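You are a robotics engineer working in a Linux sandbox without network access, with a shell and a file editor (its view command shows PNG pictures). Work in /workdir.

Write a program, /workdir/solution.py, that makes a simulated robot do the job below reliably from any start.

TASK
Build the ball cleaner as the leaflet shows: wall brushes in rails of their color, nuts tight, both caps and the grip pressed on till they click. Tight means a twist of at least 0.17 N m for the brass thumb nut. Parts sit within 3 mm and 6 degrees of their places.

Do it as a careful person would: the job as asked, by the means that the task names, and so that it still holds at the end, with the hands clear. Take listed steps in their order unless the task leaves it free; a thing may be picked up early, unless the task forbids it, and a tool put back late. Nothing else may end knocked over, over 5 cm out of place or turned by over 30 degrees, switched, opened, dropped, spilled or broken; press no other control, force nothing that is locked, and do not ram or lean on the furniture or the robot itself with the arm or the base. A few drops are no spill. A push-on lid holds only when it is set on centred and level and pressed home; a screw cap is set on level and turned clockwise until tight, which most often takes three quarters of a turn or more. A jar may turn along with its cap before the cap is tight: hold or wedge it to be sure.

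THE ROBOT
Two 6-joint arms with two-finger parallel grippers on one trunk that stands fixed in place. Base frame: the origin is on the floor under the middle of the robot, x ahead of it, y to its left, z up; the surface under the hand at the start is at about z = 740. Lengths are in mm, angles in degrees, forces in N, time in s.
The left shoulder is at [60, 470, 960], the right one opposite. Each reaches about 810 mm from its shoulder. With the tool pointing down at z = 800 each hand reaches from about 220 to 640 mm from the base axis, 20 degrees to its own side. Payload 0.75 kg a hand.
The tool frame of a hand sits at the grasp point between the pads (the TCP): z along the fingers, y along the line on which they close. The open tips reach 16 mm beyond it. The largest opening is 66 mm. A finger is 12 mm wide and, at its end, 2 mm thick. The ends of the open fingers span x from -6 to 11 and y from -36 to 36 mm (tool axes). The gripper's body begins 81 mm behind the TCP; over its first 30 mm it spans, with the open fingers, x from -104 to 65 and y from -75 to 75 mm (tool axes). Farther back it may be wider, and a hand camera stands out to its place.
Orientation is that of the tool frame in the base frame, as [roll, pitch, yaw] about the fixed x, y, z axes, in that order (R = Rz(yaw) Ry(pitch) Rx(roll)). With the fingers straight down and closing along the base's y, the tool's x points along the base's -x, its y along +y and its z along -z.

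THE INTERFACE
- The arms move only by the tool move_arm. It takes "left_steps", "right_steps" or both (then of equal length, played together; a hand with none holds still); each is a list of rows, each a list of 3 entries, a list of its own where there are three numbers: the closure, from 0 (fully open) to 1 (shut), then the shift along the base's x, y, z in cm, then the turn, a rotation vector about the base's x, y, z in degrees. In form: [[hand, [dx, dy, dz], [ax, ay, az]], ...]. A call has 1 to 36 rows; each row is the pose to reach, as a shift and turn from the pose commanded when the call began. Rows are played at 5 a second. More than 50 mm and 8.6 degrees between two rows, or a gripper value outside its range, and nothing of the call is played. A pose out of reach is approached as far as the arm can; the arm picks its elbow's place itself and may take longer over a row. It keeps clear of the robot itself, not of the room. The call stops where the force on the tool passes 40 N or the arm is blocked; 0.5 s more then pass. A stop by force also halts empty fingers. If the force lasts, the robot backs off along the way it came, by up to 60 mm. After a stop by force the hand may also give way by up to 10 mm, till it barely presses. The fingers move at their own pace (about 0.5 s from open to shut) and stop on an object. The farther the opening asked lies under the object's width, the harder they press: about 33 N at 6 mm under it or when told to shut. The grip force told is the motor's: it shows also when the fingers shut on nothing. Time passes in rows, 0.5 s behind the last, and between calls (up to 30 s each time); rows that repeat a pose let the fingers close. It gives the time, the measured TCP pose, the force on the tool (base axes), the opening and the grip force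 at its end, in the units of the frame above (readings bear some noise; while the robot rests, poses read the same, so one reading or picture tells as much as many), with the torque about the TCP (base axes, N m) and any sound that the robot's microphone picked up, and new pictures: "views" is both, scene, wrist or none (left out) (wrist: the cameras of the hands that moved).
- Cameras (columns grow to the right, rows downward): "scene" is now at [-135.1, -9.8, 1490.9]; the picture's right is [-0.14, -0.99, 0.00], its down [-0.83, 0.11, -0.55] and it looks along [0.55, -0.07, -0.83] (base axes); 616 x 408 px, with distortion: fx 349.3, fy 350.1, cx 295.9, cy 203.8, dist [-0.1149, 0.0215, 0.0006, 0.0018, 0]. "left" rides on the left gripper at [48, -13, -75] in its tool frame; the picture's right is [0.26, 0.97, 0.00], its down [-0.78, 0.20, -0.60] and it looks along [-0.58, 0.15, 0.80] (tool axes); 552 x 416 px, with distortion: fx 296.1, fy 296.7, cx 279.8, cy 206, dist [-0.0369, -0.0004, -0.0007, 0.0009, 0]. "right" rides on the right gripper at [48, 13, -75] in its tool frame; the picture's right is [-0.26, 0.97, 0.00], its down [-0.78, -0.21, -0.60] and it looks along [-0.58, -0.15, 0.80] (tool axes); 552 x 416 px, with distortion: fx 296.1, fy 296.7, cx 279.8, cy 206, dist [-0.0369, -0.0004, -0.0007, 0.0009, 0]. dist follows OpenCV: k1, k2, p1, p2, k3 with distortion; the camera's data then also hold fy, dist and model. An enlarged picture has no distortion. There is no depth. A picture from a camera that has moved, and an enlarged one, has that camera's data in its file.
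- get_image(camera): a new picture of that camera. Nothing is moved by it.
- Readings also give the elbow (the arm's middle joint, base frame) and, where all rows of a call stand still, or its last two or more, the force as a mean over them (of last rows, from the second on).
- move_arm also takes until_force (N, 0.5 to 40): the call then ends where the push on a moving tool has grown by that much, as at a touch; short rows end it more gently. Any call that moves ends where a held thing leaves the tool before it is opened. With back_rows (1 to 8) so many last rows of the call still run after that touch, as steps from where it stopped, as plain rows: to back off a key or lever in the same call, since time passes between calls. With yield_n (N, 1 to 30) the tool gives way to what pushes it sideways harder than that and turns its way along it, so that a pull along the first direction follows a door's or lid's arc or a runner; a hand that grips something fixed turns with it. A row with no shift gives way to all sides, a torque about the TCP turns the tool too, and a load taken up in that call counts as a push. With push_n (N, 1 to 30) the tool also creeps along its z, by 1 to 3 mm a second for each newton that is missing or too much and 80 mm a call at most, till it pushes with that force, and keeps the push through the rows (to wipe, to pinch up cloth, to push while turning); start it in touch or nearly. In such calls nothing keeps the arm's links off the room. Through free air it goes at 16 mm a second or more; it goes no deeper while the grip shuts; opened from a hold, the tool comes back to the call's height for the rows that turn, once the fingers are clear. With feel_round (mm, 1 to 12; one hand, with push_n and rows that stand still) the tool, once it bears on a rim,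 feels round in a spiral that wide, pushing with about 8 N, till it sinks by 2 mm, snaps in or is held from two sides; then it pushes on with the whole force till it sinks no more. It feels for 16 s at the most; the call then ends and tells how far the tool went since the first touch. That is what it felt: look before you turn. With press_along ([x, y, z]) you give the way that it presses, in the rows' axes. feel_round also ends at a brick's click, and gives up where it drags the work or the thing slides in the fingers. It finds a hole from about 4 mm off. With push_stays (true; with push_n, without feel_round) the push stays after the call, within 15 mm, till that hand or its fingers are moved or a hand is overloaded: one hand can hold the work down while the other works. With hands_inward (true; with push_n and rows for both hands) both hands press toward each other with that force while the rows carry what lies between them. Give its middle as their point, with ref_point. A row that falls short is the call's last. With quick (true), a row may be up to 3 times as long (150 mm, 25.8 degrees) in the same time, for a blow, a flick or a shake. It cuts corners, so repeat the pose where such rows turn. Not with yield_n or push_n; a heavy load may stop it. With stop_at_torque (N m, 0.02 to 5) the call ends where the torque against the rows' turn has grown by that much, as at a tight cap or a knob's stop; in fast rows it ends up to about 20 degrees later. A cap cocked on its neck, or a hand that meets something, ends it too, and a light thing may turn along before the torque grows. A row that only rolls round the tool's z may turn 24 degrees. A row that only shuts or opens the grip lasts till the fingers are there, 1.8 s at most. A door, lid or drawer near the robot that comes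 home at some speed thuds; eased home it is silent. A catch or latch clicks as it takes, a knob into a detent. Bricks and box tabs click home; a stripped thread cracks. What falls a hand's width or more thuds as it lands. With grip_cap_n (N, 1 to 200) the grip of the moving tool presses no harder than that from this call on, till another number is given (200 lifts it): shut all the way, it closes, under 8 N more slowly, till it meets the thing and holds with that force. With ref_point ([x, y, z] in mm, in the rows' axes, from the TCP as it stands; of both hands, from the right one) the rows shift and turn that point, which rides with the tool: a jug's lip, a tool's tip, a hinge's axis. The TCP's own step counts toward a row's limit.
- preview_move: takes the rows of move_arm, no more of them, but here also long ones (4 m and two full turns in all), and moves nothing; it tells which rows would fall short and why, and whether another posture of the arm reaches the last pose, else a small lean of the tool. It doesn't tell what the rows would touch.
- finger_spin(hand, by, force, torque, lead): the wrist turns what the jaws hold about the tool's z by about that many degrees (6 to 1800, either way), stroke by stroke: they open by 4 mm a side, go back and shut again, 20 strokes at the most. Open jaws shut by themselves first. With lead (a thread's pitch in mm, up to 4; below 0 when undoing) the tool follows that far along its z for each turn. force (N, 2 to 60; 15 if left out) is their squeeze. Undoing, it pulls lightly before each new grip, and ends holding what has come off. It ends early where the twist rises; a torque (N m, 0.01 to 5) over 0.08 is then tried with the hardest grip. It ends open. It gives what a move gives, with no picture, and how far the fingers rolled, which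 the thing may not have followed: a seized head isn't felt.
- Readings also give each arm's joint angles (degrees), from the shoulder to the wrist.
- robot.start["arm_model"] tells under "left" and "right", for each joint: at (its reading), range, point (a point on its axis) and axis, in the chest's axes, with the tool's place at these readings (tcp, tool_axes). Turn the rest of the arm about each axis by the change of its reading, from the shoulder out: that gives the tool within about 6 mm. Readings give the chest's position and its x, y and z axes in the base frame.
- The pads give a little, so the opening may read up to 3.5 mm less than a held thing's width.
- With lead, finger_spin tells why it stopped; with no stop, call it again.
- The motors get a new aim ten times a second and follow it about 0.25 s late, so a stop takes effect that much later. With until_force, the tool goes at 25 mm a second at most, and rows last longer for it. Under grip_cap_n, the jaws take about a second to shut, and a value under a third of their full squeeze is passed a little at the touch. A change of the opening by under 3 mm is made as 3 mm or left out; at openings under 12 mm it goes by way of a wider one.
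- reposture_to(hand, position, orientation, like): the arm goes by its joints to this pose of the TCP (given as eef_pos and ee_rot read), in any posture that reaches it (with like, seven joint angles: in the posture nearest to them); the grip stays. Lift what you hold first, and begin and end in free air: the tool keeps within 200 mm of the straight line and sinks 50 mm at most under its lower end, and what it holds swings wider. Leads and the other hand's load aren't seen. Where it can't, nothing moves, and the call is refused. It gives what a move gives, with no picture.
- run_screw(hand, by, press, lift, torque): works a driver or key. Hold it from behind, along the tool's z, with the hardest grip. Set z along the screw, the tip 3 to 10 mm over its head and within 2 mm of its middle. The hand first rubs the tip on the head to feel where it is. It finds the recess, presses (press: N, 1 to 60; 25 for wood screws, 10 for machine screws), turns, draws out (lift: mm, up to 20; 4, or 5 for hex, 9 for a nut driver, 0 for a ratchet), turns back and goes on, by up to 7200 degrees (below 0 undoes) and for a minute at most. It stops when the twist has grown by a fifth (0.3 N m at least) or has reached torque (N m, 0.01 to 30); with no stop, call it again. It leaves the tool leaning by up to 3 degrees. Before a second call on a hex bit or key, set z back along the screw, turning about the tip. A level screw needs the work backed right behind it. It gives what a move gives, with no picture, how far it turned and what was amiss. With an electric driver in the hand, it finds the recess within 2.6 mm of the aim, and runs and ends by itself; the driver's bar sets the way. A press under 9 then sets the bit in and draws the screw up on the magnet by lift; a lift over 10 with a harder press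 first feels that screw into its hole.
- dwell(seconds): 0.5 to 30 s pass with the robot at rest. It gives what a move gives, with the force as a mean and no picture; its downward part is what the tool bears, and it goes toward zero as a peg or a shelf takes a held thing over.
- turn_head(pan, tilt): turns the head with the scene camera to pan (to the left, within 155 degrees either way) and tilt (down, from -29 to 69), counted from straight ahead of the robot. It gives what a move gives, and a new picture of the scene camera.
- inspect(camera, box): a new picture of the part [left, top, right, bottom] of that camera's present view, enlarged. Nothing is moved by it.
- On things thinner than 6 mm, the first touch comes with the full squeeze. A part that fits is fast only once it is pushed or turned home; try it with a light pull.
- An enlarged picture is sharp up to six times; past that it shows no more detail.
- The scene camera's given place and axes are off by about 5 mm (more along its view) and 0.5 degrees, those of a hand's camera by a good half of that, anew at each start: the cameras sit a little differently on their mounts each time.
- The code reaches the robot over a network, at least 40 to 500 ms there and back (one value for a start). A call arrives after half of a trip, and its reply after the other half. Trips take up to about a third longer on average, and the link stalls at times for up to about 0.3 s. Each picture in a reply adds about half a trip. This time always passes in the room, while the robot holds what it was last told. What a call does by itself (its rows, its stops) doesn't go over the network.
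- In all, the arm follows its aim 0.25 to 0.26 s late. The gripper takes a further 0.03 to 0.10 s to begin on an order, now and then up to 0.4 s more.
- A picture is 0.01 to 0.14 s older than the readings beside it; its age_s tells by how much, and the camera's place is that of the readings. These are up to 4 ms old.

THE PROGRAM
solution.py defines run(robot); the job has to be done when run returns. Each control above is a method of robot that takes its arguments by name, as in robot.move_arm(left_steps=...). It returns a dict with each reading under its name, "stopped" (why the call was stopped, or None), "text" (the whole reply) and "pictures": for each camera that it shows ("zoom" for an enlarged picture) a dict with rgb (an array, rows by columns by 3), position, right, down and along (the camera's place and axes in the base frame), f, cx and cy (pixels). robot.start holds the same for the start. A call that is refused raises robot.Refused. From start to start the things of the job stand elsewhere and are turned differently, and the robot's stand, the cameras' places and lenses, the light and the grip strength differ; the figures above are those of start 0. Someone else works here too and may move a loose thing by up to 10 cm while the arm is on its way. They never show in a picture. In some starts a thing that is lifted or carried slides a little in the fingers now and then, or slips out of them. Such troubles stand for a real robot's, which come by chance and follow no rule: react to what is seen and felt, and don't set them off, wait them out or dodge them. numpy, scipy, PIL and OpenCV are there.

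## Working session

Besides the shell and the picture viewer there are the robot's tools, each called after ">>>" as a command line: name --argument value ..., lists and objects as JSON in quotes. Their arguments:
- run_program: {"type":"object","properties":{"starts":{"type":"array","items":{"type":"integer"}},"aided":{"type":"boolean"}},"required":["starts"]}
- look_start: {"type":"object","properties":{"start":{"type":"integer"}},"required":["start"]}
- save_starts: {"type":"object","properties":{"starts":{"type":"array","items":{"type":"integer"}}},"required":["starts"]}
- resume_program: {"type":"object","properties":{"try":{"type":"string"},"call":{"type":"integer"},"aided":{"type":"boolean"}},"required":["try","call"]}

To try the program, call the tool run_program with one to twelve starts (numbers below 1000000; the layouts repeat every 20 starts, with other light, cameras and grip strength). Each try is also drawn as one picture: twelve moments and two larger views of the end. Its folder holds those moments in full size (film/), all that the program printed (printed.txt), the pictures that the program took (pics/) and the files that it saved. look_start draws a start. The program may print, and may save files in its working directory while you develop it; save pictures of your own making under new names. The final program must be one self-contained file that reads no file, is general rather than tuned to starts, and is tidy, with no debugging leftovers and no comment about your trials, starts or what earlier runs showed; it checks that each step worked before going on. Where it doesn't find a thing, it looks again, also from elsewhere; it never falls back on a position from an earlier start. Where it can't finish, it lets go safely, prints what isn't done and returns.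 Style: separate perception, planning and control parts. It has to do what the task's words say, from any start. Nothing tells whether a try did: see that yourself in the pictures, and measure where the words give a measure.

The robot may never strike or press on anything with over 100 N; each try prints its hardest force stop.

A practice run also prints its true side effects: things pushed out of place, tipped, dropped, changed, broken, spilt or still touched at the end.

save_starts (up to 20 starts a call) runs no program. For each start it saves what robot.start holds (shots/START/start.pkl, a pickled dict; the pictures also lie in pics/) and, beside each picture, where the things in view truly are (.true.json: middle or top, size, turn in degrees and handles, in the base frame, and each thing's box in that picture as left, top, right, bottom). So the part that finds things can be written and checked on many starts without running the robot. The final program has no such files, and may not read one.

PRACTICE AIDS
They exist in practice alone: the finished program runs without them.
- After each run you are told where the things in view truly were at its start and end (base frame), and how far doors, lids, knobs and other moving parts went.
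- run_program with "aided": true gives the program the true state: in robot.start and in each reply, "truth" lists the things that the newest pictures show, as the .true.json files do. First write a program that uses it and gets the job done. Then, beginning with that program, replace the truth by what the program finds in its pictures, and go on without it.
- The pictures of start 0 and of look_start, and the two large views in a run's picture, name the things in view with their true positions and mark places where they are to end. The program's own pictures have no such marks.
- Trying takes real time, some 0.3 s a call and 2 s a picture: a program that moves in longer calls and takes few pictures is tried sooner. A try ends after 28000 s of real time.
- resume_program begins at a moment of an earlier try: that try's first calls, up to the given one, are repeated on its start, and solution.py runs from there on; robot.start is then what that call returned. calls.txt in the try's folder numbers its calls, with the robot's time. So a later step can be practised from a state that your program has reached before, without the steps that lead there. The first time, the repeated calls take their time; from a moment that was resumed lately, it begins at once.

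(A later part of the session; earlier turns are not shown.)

```bash
cd /workdir && wc -l src/*.py && ls runs | tail -30 && cat dev/y3.py && cat dev/y2.py
```

```text
   309 src/a_geometry.py
   143 src/b_parts.py
   249 src/c_vision.py
   245 src/d_belief.py
   289 src/e_scene.py
   322 src/ea_plan.py
   222 src/f_control.py
   332 src/g_skills.py
   196 src/h_job.py
  2307 total
020_start18
020_start19
020_start8
020_start9
021_start0
021_start1
021_start10
021_start11
021_start2
021_start3
021_start4
021_start5
021_start6
021_start7
021_start8
021_start9
022_start0
022_start1
023_start100
023_start101
023_start102
023_start103
023_start104
023_start105
023_start106
023_start107
023_start108
023_start109
023_start110
023_start111
def main(robot):
    k = layout(robot); job = Job(robot); say('layout', k); CAP[0] = 900
    rng = np.random.default_rng(int(abs(robot.start['left_force'][0] * 1000 + robot.start['right_force'][1] * 100)) + k)
    job.prepare()
    todo = [['red wall brush', 'blue wall brush'] * 2, ['floor brush', 'rotor', 'crank', 'grip', 'shaft cap'], ['seal ring', 'lid', 'nut', 'nut', 'nut', 'port cap', 'bushing']][k % 3]
    Skills.screw = lambda *a: True
    for step in steps(*todo):
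        if step.part not in ('floor brush', 'seal ring'): DROPS[step.part] = [int(rng.integers(1, 9))]
        t0 = robot.time
        try:
            job.do(step); print('OK', step.part, round(robot.time - t0))
        except Halt as h:
            say('GIVEN UP', h); print('GIVEN UP', step.part, h); job.wind_up()
    finish(job)
TRIES = 6
JOBS = []
_job = Job.__init__
def job_init(self, robot): _job(self, robot); JOBS.append(self)
Job.__init__ = job_init
_do = Job.do
def do(self, step):
    say('######## STEP', step.part); _do(self, step)
Job.do = do
def main(robot):
    CAP[0] = 1700
    final_run(robot)
    print('time', robot.time); finish(JOBS[0])
```

```bash
cd /workdir && cat src/h_job.py
```

```text
# =============================================================================
# The job: the leaflet's steps, each checked and tried again where needed
# =============================================================================

HEAD_ANGLES = [(0, 46), (14, 54), (-14, 54), (0, 38)]
TRIES = 8
CRANK_SLACKS, CRANK_LIMIT = (2, 2.5, 3.5, 3.5), 4.5
# The tub may wander this far from the workplace before it is drawn back.
TUB_SLACK = 40


class Job:
    """Builds the ball cleaner; `fitted` lists the parts that are done, each with its step."""

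    def __init__(self, robot):
        belief = Belief()
        self.body = Body(robot, belief)
        self.scene = Scene(self.body, belief)
        self.planner = Planner(self.body.arms, self.scene)
        self.skills = Skills(self.body, self.scene)
        self.fitted = []

    def views(self, last):
        """Yields shots with the area to search in each: round a spot and all over, from the head and the hands."""
        for area in [Area(last, (130, 130))] + TILES:
            yield self.scene.zoom(on_table(area, 30), 25), area
        tub = self.scene.tub.pose[:2, 3]
        spots = [last, tub] + [tub + polar(140, angle) for angle in (0, 90, -90)] \
            + [board.pose[:2, 3] for board in self.scene.named("board")]
        for arm, goal, spot in self.planner.lookouts(spots):
            yield self.skills.peer(arm, goal), Area(spot, (110, 110))

    def find(self, thing, seats):
        """Clears the view, checks where all things are, and searches for one that is missing."""
        last = thing.pose[:2, 3]
        hints = [seat for seat in seats if np.linalg.norm(seat[:2, 3] - last) < 20]
        for angles in HEAD_ANGLES[:2]:
            self.skills.park()
            self.scene.turn_head(*angles)
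            self.scene.survey()
            if thing.parent or any(self.scene.hunt(thing, *view, hints) for view in self.views(last)):
                return
        raise Halt(f"the {thing.name} is nowhere to be seen")

    def persist(self, action, thing, *step):
        """Does something with a thing, for a step of the leaflet or not, and tries it again after a mishap."""
        mishap = None
        for _ in range(TRIES):
            try:
                if mishap or not thing.parent:
                    self.find(thing, self.planner.sitting_poses(thing, *step) if step else [])
                    self.fetch(self.scene.tub, TUB_SLACK)
                return action(thing, *step)
            except Mishap as trouble:
                print(f"Trouble: {trouble}.")
                mishap = trouble
        raise Halt(mishap)

    def empty_hands(self):
        """Sets down on the table what the hands hold."""
        for arm in self.body.arms:
            part = self.skills.held(arm)
            if part is not None:
                self.skills.set_down(arm, part, self.planner.place(arm, part, []))

    def fetch(self, tub, slack=12):
        """Draws the tub to the workplace if it is farther from there than `slack`; a long pull also turns it."""
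        goal = self.scene.table.pose @ WORKPLACE
        for _ in range(3):
            distance = np.linalg.norm((tub.pose - goal)[:2, 3])
            if tub.parent and distance > slack:
                self.empty_hands()
                arm, grasp = self.planner.hold(tub, self.planner.handles(distance))
                self.skills.drag(arm, tub, grasp, goal if distance > FAR else pose(goal[:3, 3], tub.pose[:3, :3]))

    def carry(self, part, step):
        """Takes a part to its seat, or to a stop on the way; a close look at it may end that early."""
        arm = self.skills.holder(part)
        if arm is None:
            try:
                arm, grasp = self.planner.pick(part, step)
            except Mishap:
                part.miss()
                raise
            self.skills.approach(arm, part, grasp)
            if self.planner.seat_of(part, step) \
                    or part.name in LOOKALIKES and self.scene.realign(self.scene.hand_shot(arm), part):
                return
            self.skills.take(arm, part)
        place = self.planner.place(arm, part, self.planner.seats(part, step))
        if place.base is self.scene.table:
            self.skills.set_down(arm, part, place)
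        else:
            clicks = self.body.clicks
            self.skills.insert(arm, part, place)
            part.fast = self.body.clicks > clicks
            self.skills.release(arm, part, place)

    def press_home(self, part):
        """Presses a part on, and any other one that has come off meanwhile, until all have clicked."""
        pressed = list(dict.fromkeys([part] + [other for other, step in self.fitted[::-1] if step.finish == "pressed"]))
        for target in pressed[:1] + pressed:
            if self.body.clicks < len(pressed) and target.name == "grip":
                arm, grasp = self.planner.hold(target, swivels(target))
                self.skills.steer(arm, target, grasp, press=True)
            elif self.body.clicks < len(pressed):
                arm, grasp = self.planner.hold(target, pokes(target))
                self.skills.poke(arm, target, grasp)
        if self.body.clicks < len(pressed):
            raise Mishap(f"the {part.name} does not click")

    def point_crank(self, grip):
        """Turns the crank by its grip until it points as in the leaflet; once it is capped, only if it must."""
        capped = any(step.part == "shaft cap" for _, step in self.fitted)
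        for slack in CRANK_SLACKS[2 * capped:]:
            if self.planner.crank_error(grip.parent) > slack:
                arm, grasp = self.planner.hold(grip, swivels(grip))
                self.skills.steer(arm, grip, grasp, press=False)
        if self.planner.crank_error(grip.parent) > CRANK_LIMIT:
            raise Mishap("the crank does not point as in the leaflet")

    def fit(self, part, step):
        """Does what is still to do for a step."""
        for _ in range(5):
            if not part.fast and (self.skills.holder(part) or not self.planner.seat_of(part, step)):
                self.carry(part, step)
        if not part.fast:
            place = self.planner.seat_of(part, step)
            if place is None:
                raise Mishap(f"the {part.name} does not sit right")
            part.ride_on(place.base)
        if step.finish == "screwed":
            arm, grasp = self.planner.hold(part, SPINS)
            place = min(self.planner.seats(part, step), key=lambda place: np.linalg.norm(place.offset_of(part)))
            self.skills.screw(arm, part, grasp, place)
        if step.finish == "pressed":
            self.press_home(part)
        if part.name == "grip":
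            self.point_crank(part)

    def do(self, step):
        spare = [part for part in self.scene.kit
                 if part.name == step.part and all(part is not other for other, _ in self.fitted)]
        part = max(spare, key=lambda part: part.pose[0, 3] if part.parent else 0)
        self.persist(self.fit, part, step)
        self.fitted.append((part, step))

    def prepare(self):
        """Finds the kit, from more sides as long as something is missing, and brings the tub within reach."""
        for arm in self.body.arms:
            self.scene.calibrate(arm, Picture(self.body.robot.start["pictures"][arm.side]))
        self.skills.park()
        for angles in HEAD_ANGLES:
            self.scene.turn_head(*angles)
            self.scene.survey()
            if not self.scene.missing:
                break
        self.persist(self.fetch, self.scene.tub)

    def check(self):
        """Points the crank anew and presses its cap anew if they need it, and looks the cleaner over."""
        for part, step in self.fitted[-2:]:
            self.persist(self.fit, part, step)
        self.skills.park()
        shot = self.scene.review(self.scene.tub)
        gone = [part.name for part, _ in self.fitted[::-1] if self.scene.measure(shot, part) is False]
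        if gone:
            raise Halt(f"not to be seen in its place: {', '.join(gone)}")

    def build(self):
        self.prepare()
        for step in LEAFLET:
            self.do(step)
        self.check()

    def wind_up(self):
        """Sets down what is still held, and takes the hands out of the way."""
        for _ in range(3):
            try:
                self.empty_hands()
                self.skills.park()
                return
            except Halt as trouble:
                print(f"Trouble: {trouble}.")


def run(robot):
    job = Job(robot)
    try:
        job.build()
        print("The ball cleaner is built.")
    except Halt as reason:
        job.wind_up()
        print(f"Stopped: {reason}.")
        for step in LEAFLET[len(job.fitted):]:
            print(f"Not done: the {step.part}.")
```

```bash
cd /workdir && cat src/a_geometry.py src/b_parts.py
```

```text
"""Builds the ball cleaner from its leaflet with two soft arms and three cameras.

Lengths are in mm, angles in degrees, and poses are 4 x 4 matrices in the base frame.
"""
from collections import namedtuple
from functools import cached_property
from itertools import chain, islice

import cv2
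import numpy as np
from scipy.linalg import block_diag
from scipy.spatial import ConvexHull
from scipy.spatial.transform import Rotation

# =============================================================================
# Geometry: poses and solid shapes
# =============================================================================


def turn(vector):
    """Rotation matrix of a rotation vector."""
    return cv2.Rodrigues(np.radians(np.asarray(vector, float)))[0]


def turn_vector(rotation):
    return Rotation.from_matrix(rotation).as_rotvec(degrees=True)


def pose(position=(0, 0, 0), rotation=None):
    matrix = np.eye(4)
    matrix[:3, 3] = position
    if rotation is not None:
        matrix[:3, :3] = rotation
    return matrix


def upright(x=0.0, y=0.0, z=0.0, yaw=0.0):
    return pose((x, y, z), turn((0, 0, yaw)))


def inverse(matrix):
    return pose(-matrix[:3, :3].T @ matrix[:3, 3], matrix[:3, :3].T)


def apply(matrix, points):
    return np.asarray(points, float) @ matrix[:3, :3].T + matrix[:3, 3]


def twist_pose(twist):
    """Pose of six numbers: a shift and a rotation vector."""
    return pose(twist[:3], turn(twist[3:]))


def pose_twist(matrix):
    return np.r_[matrix[:3, 3], turn_vector(matrix[:3, :3])]


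def adjoint(matrix):
    """Takes a small twist of the frame `matrix` to the frame that it is given in."""
    rotation = matrix[:3, :3]
    result = np.kron(np.eye(2), rotation)
    result[:3, 3:] = np.radians(np.cross(matrix[:3, 3], rotation.T).T)
    return result


def spread(*sigmas):
    """Covariance of independent errors."""
    return np.diag(np.square(np.array(sigmas, float)))


def carried(matrix, cov):
    """The covariance of a twist of the frame `matrix`, in the frame that it is given in."""
    return adjoint(matrix) @ cov @ adjoint(matrix).T


def yaw_of(matrix):
    return np.degrees(np.arctan2(matrix[1, 0] - matrix[0, 1], matrix[0, 0] + matrix[1, 1]))


def tilt_of(matrix):
    return np.degrees(np.arccos(np.clip(matrix[2, 2], -1, 1)))


def lifted(matrix, height):
    return pose((0, 0, height)) @ matrix


def wrap(angle, period=360.0):
    return (angle + period / 2) % period - period / 2


def polar(radius, angle):
    return radius * np.cos(np.radians(angle)), radius * np.sin(np.radians(angle))


def along(start, end, step):
    """Evenly spaced points inside a line, with its direction at each."""
    start, end = np.asarray(start, float), np.asarray(end, float)
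    length = np.linalg.norm(end - start)
    count = max(1, round(length / step))
    points = start + np.outer((np.arange(count) + 0.5) / count, end - start)
    return points, np.tile((end - start) / length, (count, 1))


UP = np.array([0.0, 0.0, 1.0])
CUBE = np.array([(x, y, z) for x in (-1, 1) for y in (-1, 1) for z in (-1, 1)])


class Round:
    """An upright cylinder or cone; without a colour it is a hole."""

    def __init__(self, radius, low, high, colour=None, at=(0, 0), top_radius=None, edges=True):
        self.radii = (radius, radius if top_radius is None else top_radius)
        self.low, self.high, self.colour, self.edges = low, high, colour, edges
        self.at = np.array(at, float)
        self.bounds = (np.r_[self.at - max(self.radii), low], np.r_[self.at + max(self.radii), high])

    def radius_at(self, z):
        return np.interp(z, (self.low, self.high), self.radii)

    def holds(self, x, y, z):
        near = np.hypot(x - self.at[0], y - self.at[1]) <= self.radius_at(z)
        return near & (z >= self.low) & (z <= self.high)

    def corners(self, step):
        """Points on its edges, each with the normals of the two faces that meet there."""
        for z, radius in zip((self.low, self.high), self.radii):
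            count = max(12, round(2 * np.pi * radius / step))
            out = np.c_[(*polar(1, np.arange(count) * 360 / count), np.zeros(count))]
            yield np.r_[self.at, z] + radius * out, out, np.tile(UP, (count, 1))

    def flanks(self, step):
        """Points on its axis with their radii, from which its outline is found."""
        points = along((*self.at, self.low), (*self.at, self.high), step)[0]
        return np.c_[points, self.radius_at(points[:, 2])]


class Prism:
    """An upright prism on a convex outline; without a colour it is a hole."""

    def __init__(self, outline, low, high, colour=None, edges=True):
        outline = np.array(outline, float)
        self.outline = outline[ConvexHull(outline).vertices]
        self.low, self.high, self.colour, self.edges = low, high, colour, edges
        sides = np.roll(self.outline, -1, axis=0) - self.outline
        self.normals = np.c_[sides[:, 1], -sides[:, 0], np.zeros(len(sides))]
        self.normals /= np.linalg.norm(self.normals, axis=1, keepdims=True)
        self.bounds = (np.r_[outline.min(0), low], np.r_[outline.max(0), high])

    def holds(self, x, y, z):
        within = True
        for corner, normal in zip(self.outline, self.normals):
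            within = within & ((x - corner[0]) * normal[0] + (y - corner[1]) * normal[1] <= 0)
        return within & (z >= self.low) & (z <= self.high)

    def corners(self, step):
        for i, (corner, normal) in enumerate(zip(self.outline, self.normals)):
            following = self.outline[(i + 1) % len(self.outline)]
            lines = [((*corner, z), (*following, z), UP) for z in (self.low, self.high)]
            if normal @ self.normals[i - 1] < 0.6:
                lines.append(((*corner, self.low), (*corner, self.high), self.normals[i - 1]))
            for start, end, other in lines:
                points = along(start, end, step)[0]
                yield points, np.tile(normal, (len(points), 1)), np.tile(other, (len(points), 1))

    def flanks(self, step):
        return np.zeros((0, 4))


def block(xs, ys, zs, colour=None, yaw=0.0, edges=True):
    outline = np.array([(x, y) for x in xs for y in ys], float) @ turn((0, 0, yaw))[:2, :2].T
    return Prism(outline, *zs, colour, edges)


def rounded(circles, low, high, colour):
    """A prism drawn tight round some circles, each given as (x, y, radius)."""
    angles = np.arange(0, 360, 15)
    outline = np.vstack([np.c_[polar(radius, angles)] + (x, y) for x, y, radius in circles])
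    return Prism(outline, low, high, colour)


class Model:
    """A part made of shapes, added or cut away in their order, with points on its edges."""

    def __init__(self, shapes, step=2.5, cell=0.5):
        self.shapes, self.cell = shapes, cell
        solids = [shape for shape in shapes if shape.colour]
        self.low = np.min([shape.bounds[0] for shape in solids], axis=0)
        self.high = np.max([shape.bounds[1] for shape in solids], axis=0)
        self.hull = np.vstack([corner[0] for shape in solids for corner in shape.corners(step)])
        drawn = [shape for shape in shapes if shape.edges]
        found = [corner for shape in drawn for corner in shape.corners(step)]
        points, first, second = (np.vstack(column) for column in zip(*found))
        filled = sum(self.holds(points + 0.2 * (a * first + b * second)).astype(int)
                     for a in (-1, 1) for b in (-1, 1))
        real = filled % 2 == 1
        self.points, self.tangents = points[real], np.cross(first, second)[real]
        self.flanks = np.vstack([np.zeros((0, 4))] + [s.flanks(step) for s in drawn if s.colour])

    def holds(self, points):
        filled = np.zeros(len(points), bool)
        for shape in self.shapes:
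            filled[shape.holds(*points.T)] = bool(shape.colour)
        return filled

    @cached_property
    def cells(self):
        """The part as a grid of shape numbers (0 is empty), to trace lines of sight through."""
        axes = [np.arange(a + self.cell / 2, b, self.cell) for a, b in zip(self.low, self.high)]
        cells = np.zeros([len(axis) for axis in axes], np.uint8)
        for i, shape in enumerate(self.shapes):
            box = tuple(slice(*np.searchsorted(axis, ends)) for axis, ends in zip(axes, zip(*shape.bounds)))
            within = shape.holds(*np.ix_(*(axis[span] for axis, span in zip(axes, box))))
            cells[box][within] = i + 1 if shape.colour else 0
        return cells

    @cached_property
    def relief(self):
        """The height of the part over each cell of its ground plan, with a border of nothing."""
        filled = self.cells > 0
        tops = self.low[2] + self.cell * (filled.shape[2] - filled[..., ::-1].argmax(2))
        return np.pad(np.where(filled.any(2), tops, -np.inf), 1, constant_values=-np.inf)

    def top(self, spots):
        index = np.clip((spots - self.low[:2]) / self.cell + 1, 0, np.array(self.relief.shape) - 1)
        return self.relief[tuple(index.astype(int).T)]

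    def edges(self, eye):
        """Edge points with their directions and a spot in the free air beside each.

        They take in the outlines of round sides as seen from `eye`.
        """
        centres, radii = self.flanks[:, :3], self.flanks[:, 3]
        toward = eye[:2] - centres[:, :2]
        bearing = np.degrees(np.arctan2(toward[:, 1], toward[:, 0]))
        half = np.degrees(np.arccos(np.minimum(radii / np.linalg.norm(toward, axis=1), 1)))
        found = [(self.points, self.tangents, self.points)]
        for side in (-1, 1):
            out = np.c_[(*polar(1, bearing + side * half), np.zeros(len(radii)))]
            rim = centres + out * radii[:, None]
            real = ~self.holds(rim + 0.3 * out) & self.holds(rim - 0.3 * out)
            found.append((rim[real], np.tile(UP, (real.sum(), 1)), (rim + self.cell * out)[real]))
        return [np.vstack(column) for column in zip(*found)]

    def trace(self, starts, ends):
        """Shape numbers met along straight lines, one row for each line."""
        span = ends - starts
        span[np.abs(span) < 1e-9] = 1e-9
        a, b = (self.low - starts) / span, (self.high - starts) / span
        enter = np.maximum(np.minimum(a, b).max(1), 0)
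        leave = np.minimum(np.maximum(a, b).min(1), 1)
        crossing = enter < leave
        if not crossing.any():
            return np.zeros((len(starts), 1), np.uint8)
        first = (starts + enter[:, None] * span - self.low)[crossing] / self.cell
        inside = ((leave - enter)[:, None] * span)[crossing] / self.cell
        count = int(np.linalg.norm(inside, axis=1).max() / 1.5) + 1
        shares = (np.arange(count, dtype=np.float32) + 0.5) / count
        index = tuple(np.clip((first[:, k, None] + inside[:, k, None] * shares).astype(int), 0, size - 1)
                      for k, size in enumerate(self.cells.shape))
        met = np.zeros((len(starts), count), np.uint8)
        met[crossing] = self.cells[index]
        return met

    def surface(self, eye, count):
        """Some points on the faces that are seen from `eye`, with their colours."""
        filled = np.argwhere(self.cells[::2, ::2, ::2])
        inner = self.low + (2 * filled[np.random.default_rng(0).integers(len(filled), size=count)] + 0.5) * self.cell
        toward = (eye - inner) / np.linalg.norm(eye - inner, axis=1, keepdims=True)
        shares = np.arange(0, np.linalg.norm(self.high - self.low), 1.0)
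        lines = inner[:, None] + toward[:, None] * shares[::-1, None]
        index = ((lines - self.low) / self.cell).astype(int)
        inside = np.all((lines >= self.low) & (index < self.cells.shape), axis=2)
        met = np.zeros(inside.shape, np.uint8)
        met[inside] = self.cells[tuple(index[inside].T)]
        first = np.arange(count), np.argmax(met > 0, axis=1)
        return lines[first], [self.shapes[number - 1].colour for number in met[first]]

    def hides(self, points, eye):
        toward = eye - points
        starts = points + 3 * self.cell * toward / np.linalg.norm(toward, axis=1, keepdims=True)
        return np.count_nonzero(self.trace(starts, np.tile(eye, (len(points), 1))), axis=1) > 1


class Wedge:
    """A convex lump of the robot: it hides what lies behind it and has a few sharp edges."""

    def __init__(self, vertices, lines=()):
        self.vertices = np.array(vertices, float)
        self.planes = ConvexHull(self.vertices).equations
        sampled = [along(start, end, 1.5) for start, end in lines]
        self.points = np.vstack([np.zeros((0, 3))] + [points for points, _ in sampled])
        self.tangents = np.vstack([np.zeros((0, 3))] + [tangents for _, tangents in sampled])

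    def edges(self, eye):
        return self.points, self.tangents, self.points

    def meets(self, points, margin):
        return np.any(np.all(points @ self.planes[:, :3].T + self.planes[:, 3] < margin, axis=1))

    def hides(self, points, eye):
        height = points @ self.planes[:, :3].T + self.planes[:, 3]
        rate = (eye - points) @ self.planes[:, :3].T
        crossing = -height / np.where(np.abs(rate) < 1e-9, 1e-9, rate)
        enter = np.where(rate < 0, crossing, 0).max(1)
        leave = np.where(rate >= 0, crossing, 1).min(1)
        return np.maximum(enter, 0) < leave


# =============================================================================
# The kit: shapes of the parts, their seats in the leaflet, and the robot's hand
# =============================================================================

STUDS = [polar(88, angle) for angle in (0, -110, 110)]
RAILS = {135: "red", -135: "blue", -45: "red", 45: "blue"}
PORT = (-46, 0)
CRANK_PIN, CRANK_TOP = (0, -62.5), 10
FLOOR, RAIL_TOP, RIM, POST_TOP, STUD_TOP = 16, 64, 78, 57, 103


# Each colour beside the table's: its tint, how far that may be off, and its least and most brightness.
Colour = namedtuple("Colour", "tint slack dark bright")
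COLOURS = {
    "wood": Colour((1.17, 1.03, 0.81), 0.13, 0.55, 1.2), "cream": Colour((1.05, 1.02, 0.94), 0.09, 1.0, 1.5),
    "black": Colour((1.03, 1.0, 0.97), 0.35, 0.0, 0.4), "grey": Colour((1.05, 1.0, 0.95), 0.18, 0.15, 0.9),
    "steel": Colour((1.04, 1.0, 0.96), 0.17, 0.45, 0.85), "brass": Colour((1.5, 1.12, 0.37), 0.22, 0.3, 0.8),
    "yellow": Colour((1.43, 1.17, 0.4), 0.3, 0.1, 0.6), "orange": Colour((1.73, 0.92, 0.35), 0.25, 0.25, 0.8),
    "red": Colour((1.9, 0.62, 0.48), 0.33, 0.08, 0.7), "blue": Colour((0.52, 0.88, 1.6), 0.42, 0.08, 0.75),
    "teal": Colour((0.47, 1.28, 1.25), 0.27, 0.2, 0.85), "green": Colour((0.66, 1.45, 0.89), 0.18, 0.3, 0.65),
    "dark green": Colour((0.74, 1.31, 0.95), 0.3, 0.05, 0.5),
}


def tub_shapes():
    shapes = [rounded([(x, y, 19.5) for x in (-75.5, 75.5) for y in (-75.5, 75.5)], 0, 8, "dark green"),
              Round(74.5, 8, 72.5, "dark green"), Round(79, 72.5, RIM, "dark green"), Round(70, FLOOR, RIM),
              Round(4, FLOOR, POST_TOP - 4, "steel")]
    for at in STUDS:
        shapes += [Round(11, 8, RIM, "dark green", at), Round(3, RIM, STUD_TOP - 1, "steel", at)]
    heights = (FLOOR, RAIL_TOP)
    for angle, colour in RAILS.items():
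        shapes += [block((56.5, 69.5), (-24.5, 24.5), heights, colour, angle),
                   block((59.75, 66.25), (-20.25, 20.25), heights, None, angle),
                   block((55, 60), (-16, 16), heights, None, angle)]
    return shapes


def ears(colour):
    return [shape for at in STUDS for shape in (Round(11, 0, 5, colour, at), Round(3.9, 0, 5, None, at))]


def wall_brush(colour, bristles):
    return [block((-3, 3), (-20, 20), (0, 60), colour),
            block((-13, -3), (-12, 12), (4, 48), bristles, edges=False)]


def rotor_shapes():
    paddles = [block((0, 44), (-1.75, 1.75), (1, 28), "orange", angle) for angle in (60, 180, -60)]
    return paddles + [Round(10.5, 0, 30, "orange"), Round(6, 30, 69, "steel"),
                      block((-4.25, 4.25), (-4.25, 4.25), (69, 79.5), "steel"), Round(3, 79.5, 87.5, "steel")]


# `period` is the turn after which a thing looks the same again: 0 for a round one.
# `share` is the least share of its outline that shows as edges in a picture.
Kind = namedtuple("Kind", "period share model")
KINDS = {
    "board": Kind(180, 0.38, Model([block((-140, 140), (-160, 160), (0, 9), "wood")], 6, 1.5)),
    "tub": Kind(360, 0.42, Model(tub_shapes(), 3, 1)),
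    "floor brush": Kind(0, 0.48, Model([Round(47, 0, 2.5, "black"), Round(45, 2.5, 13, "yellow", edges=False),
                                        Round(11.5, 2.5, 24, "black"), Round(4.4, 0, 24)])),
    "red wall brush": Kind(360, 0.48, Model(wall_brush("red", "black"))),
    "blue wall brush": Kind(360, 0.48, Model(wall_brush("blue", "grey"))),
    "rotor": Kind(360, 0.48, Model(rotor_shapes())),
    "seal ring": Kind(360, 0.48, Model([Round(79.5, 0, 5, "black"), Round(70.3, 0, 5)] + ears("black"), 3)),
    "lid": Kind(360, 0.4, Model([Round(79, 0, 5, "cream"), Round(10.2, 0, 5), Round(25, 5, 17, "cream", PORT),
                                 Round(22, 0, 17, None, PORT)] + ears("cream"), 3)),
    "nut": Kind(0, 0.56, Model([Round(6.75, 0, 7, "brass"), Round(12.4, 7, 17, "brass"), Round(3.7, 0, 14)], 2)),
    "port cap": Kind(0, 0.58, Model([Round(29, 0, 11.5, "green"), Round(27, 11.5, 13, "green", edges=False),
                                     Round(25.5, 0, 9)])),
    "bushing": Kind(0, 0.6, Model([Round(9.5, 0, 6.5, "teal"), Round(14.9, 6.5, 19, "teal"), Round(6.4, 0, 19)], 2)),
    "crank": Kind(360, 0.47, Model([rounded([(0, 0, 12), (*CRANK_PIN, 9)], 0, 10, "steel"),
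                                    block((-4.6, 4.6), (-4.6, 4.6), (0, 10)), Round(4, 10, 34, "steel", CRANK_PIN)], 2)),
    "shaft cap": Kind(0, 0.6, Model([Round(10.3, 0, 12.5, "black"), Round(5, 12.5, 15.5, "black", edges=False)], 2)),
    "grip": Kind(0, 0.56, Model([Round(10.8, 0, 31, "red"), Round(12.4, 31, 37, "red"),
                                 Round(6, 37, 40, "red", edges=False), Round(4.5, 0, 26)], 2)),
}
KIT = ["board", "board", "tub", "lid", "seal ring", "floor brush", "rotor", *["red wall brush", "blue wall brush"] * 2,
       "port cap", "crank", "grip", "bushing", "nut", "nut", "nut", "shaft cap"]
# The rotor looks the same after a third of a turn, but for its square.
LOOKALIKES = {"rotor": ((0, 120, -120), Model([block((-4.25, 4.25), (-4.25, 4.25), (69, 79.5), "steel")], 1))}
# Bare steel mirrors what lies round it, so only some of it shows its own colour.
MIRRORING = ("crank",)
ON_PEGS = {"seal ring": 12, "lid": 12}
# The ways in which a fallen part comes to rest: toward which side it tips, and how far.
TIPS = {
    "red wall brush": [(0, 90), (180, 90)], "blue wall brush": [(0, 90), (180, 90)],
    "rotor": [(0, 108), (120, 108), (-120, 108)], "crank": [(0, 90), (180, 90)], "grip": [(0, 87)],
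    "nut": [(0, 51), (0, 90), (0, 180)], "bushing": [(0, 50), (0, 90), (0, 180)],
    "port cap": [(0, 90), (0, 180)], "shaft cap": [(0, 90), (0, 180)],
}


def rests(name):
    """The poses in which a part can lie, each over the middle of its patch of ground."""
    poses = []
    for side, angle in [(0, 0)] * ("wall brush" not in name) + TIPS.get(name, []):
        rotation = turn((*polar(angle, side + 90), 0))
        points = KINDS[name].model.hull @ rotation.T
        poses.append(pose(-np.r_[(points.min(0) + points.max(0))[:2] / 2, points[:, 2].min()], rotation))
    return poses


def finger(side):
    """The blade and the root of one finger, from the middle of its pad."""
    def mirrored(points):
        return [(x, side * y, z) for x, y, z in points]

    blade = [(x, y, 17.7) for x in (-2.2, 8.8) for y in (0, 3)]
    blade += [(x, y, -41.3) for x, y in ((21.3, 0), (-21.7, 3), (21.3, 26), (-21.7, 26))]
    lines = (((7.9, 0.3, 16.7), (-1.5, 0.3, 16.7)), ((7.9, 1.5, 16.7), (16.9, 16.9, -24.3)),
             ((-1.5, 0, 16.7), (-15.6, 3.8, -24.3)))
    root = [(x, y, z) for y in (3, 36)
            for x, z in ((19, -35), (27, -41), (32, -54), (32, -79), (-28, -79), (-20, -39))]
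    return Wedge(mirrored(blade), [mirrored(line) for line in lines]), Wedge(mirrored(root))


FINGERS = {side: finger(side) for side in (-1, 1)}


def fingers(width):
    return [(lump, pose((0, side * width / 2, 0))) for side in (-1, 1) for lump in FINGERS[side]]


def box(xs, ys, zs):
    return Wedge([(x, y, z) for x in xs for y in ys for z in zs])


PALM = [box((-104, 65), (-40, 40), (-81, -150)), box((-35, 35), (-75, 75), (-75, -125)),
        box((-40, 40), (-40, 40), (-125, -235)), box((35, 70), (-35, 35), (-62, -90))]
PALM_CORNERS = np.vstack([lump.vertices for lump in PALM])
TRUNK = box((-300, 142), (-650, 650), (870, 902))
DOWN = pose(rotation=np.diag([-1.0, 1.0, -1.0]))
PINCH = np.array([3.0, 0.0, 11.0])
TIP = 6.7
OPEN = 66.0


def hand_pose(spot, yaw=0.0, lean=0.0):
    """The tool's pose with the fingers' pinch at a spot; it leans toward its camera."""
    return upright(*spot, yaw) @ pose(rotation=turn((0, -lean, 0))) @ DOWN @ pose(-PINCH)
```

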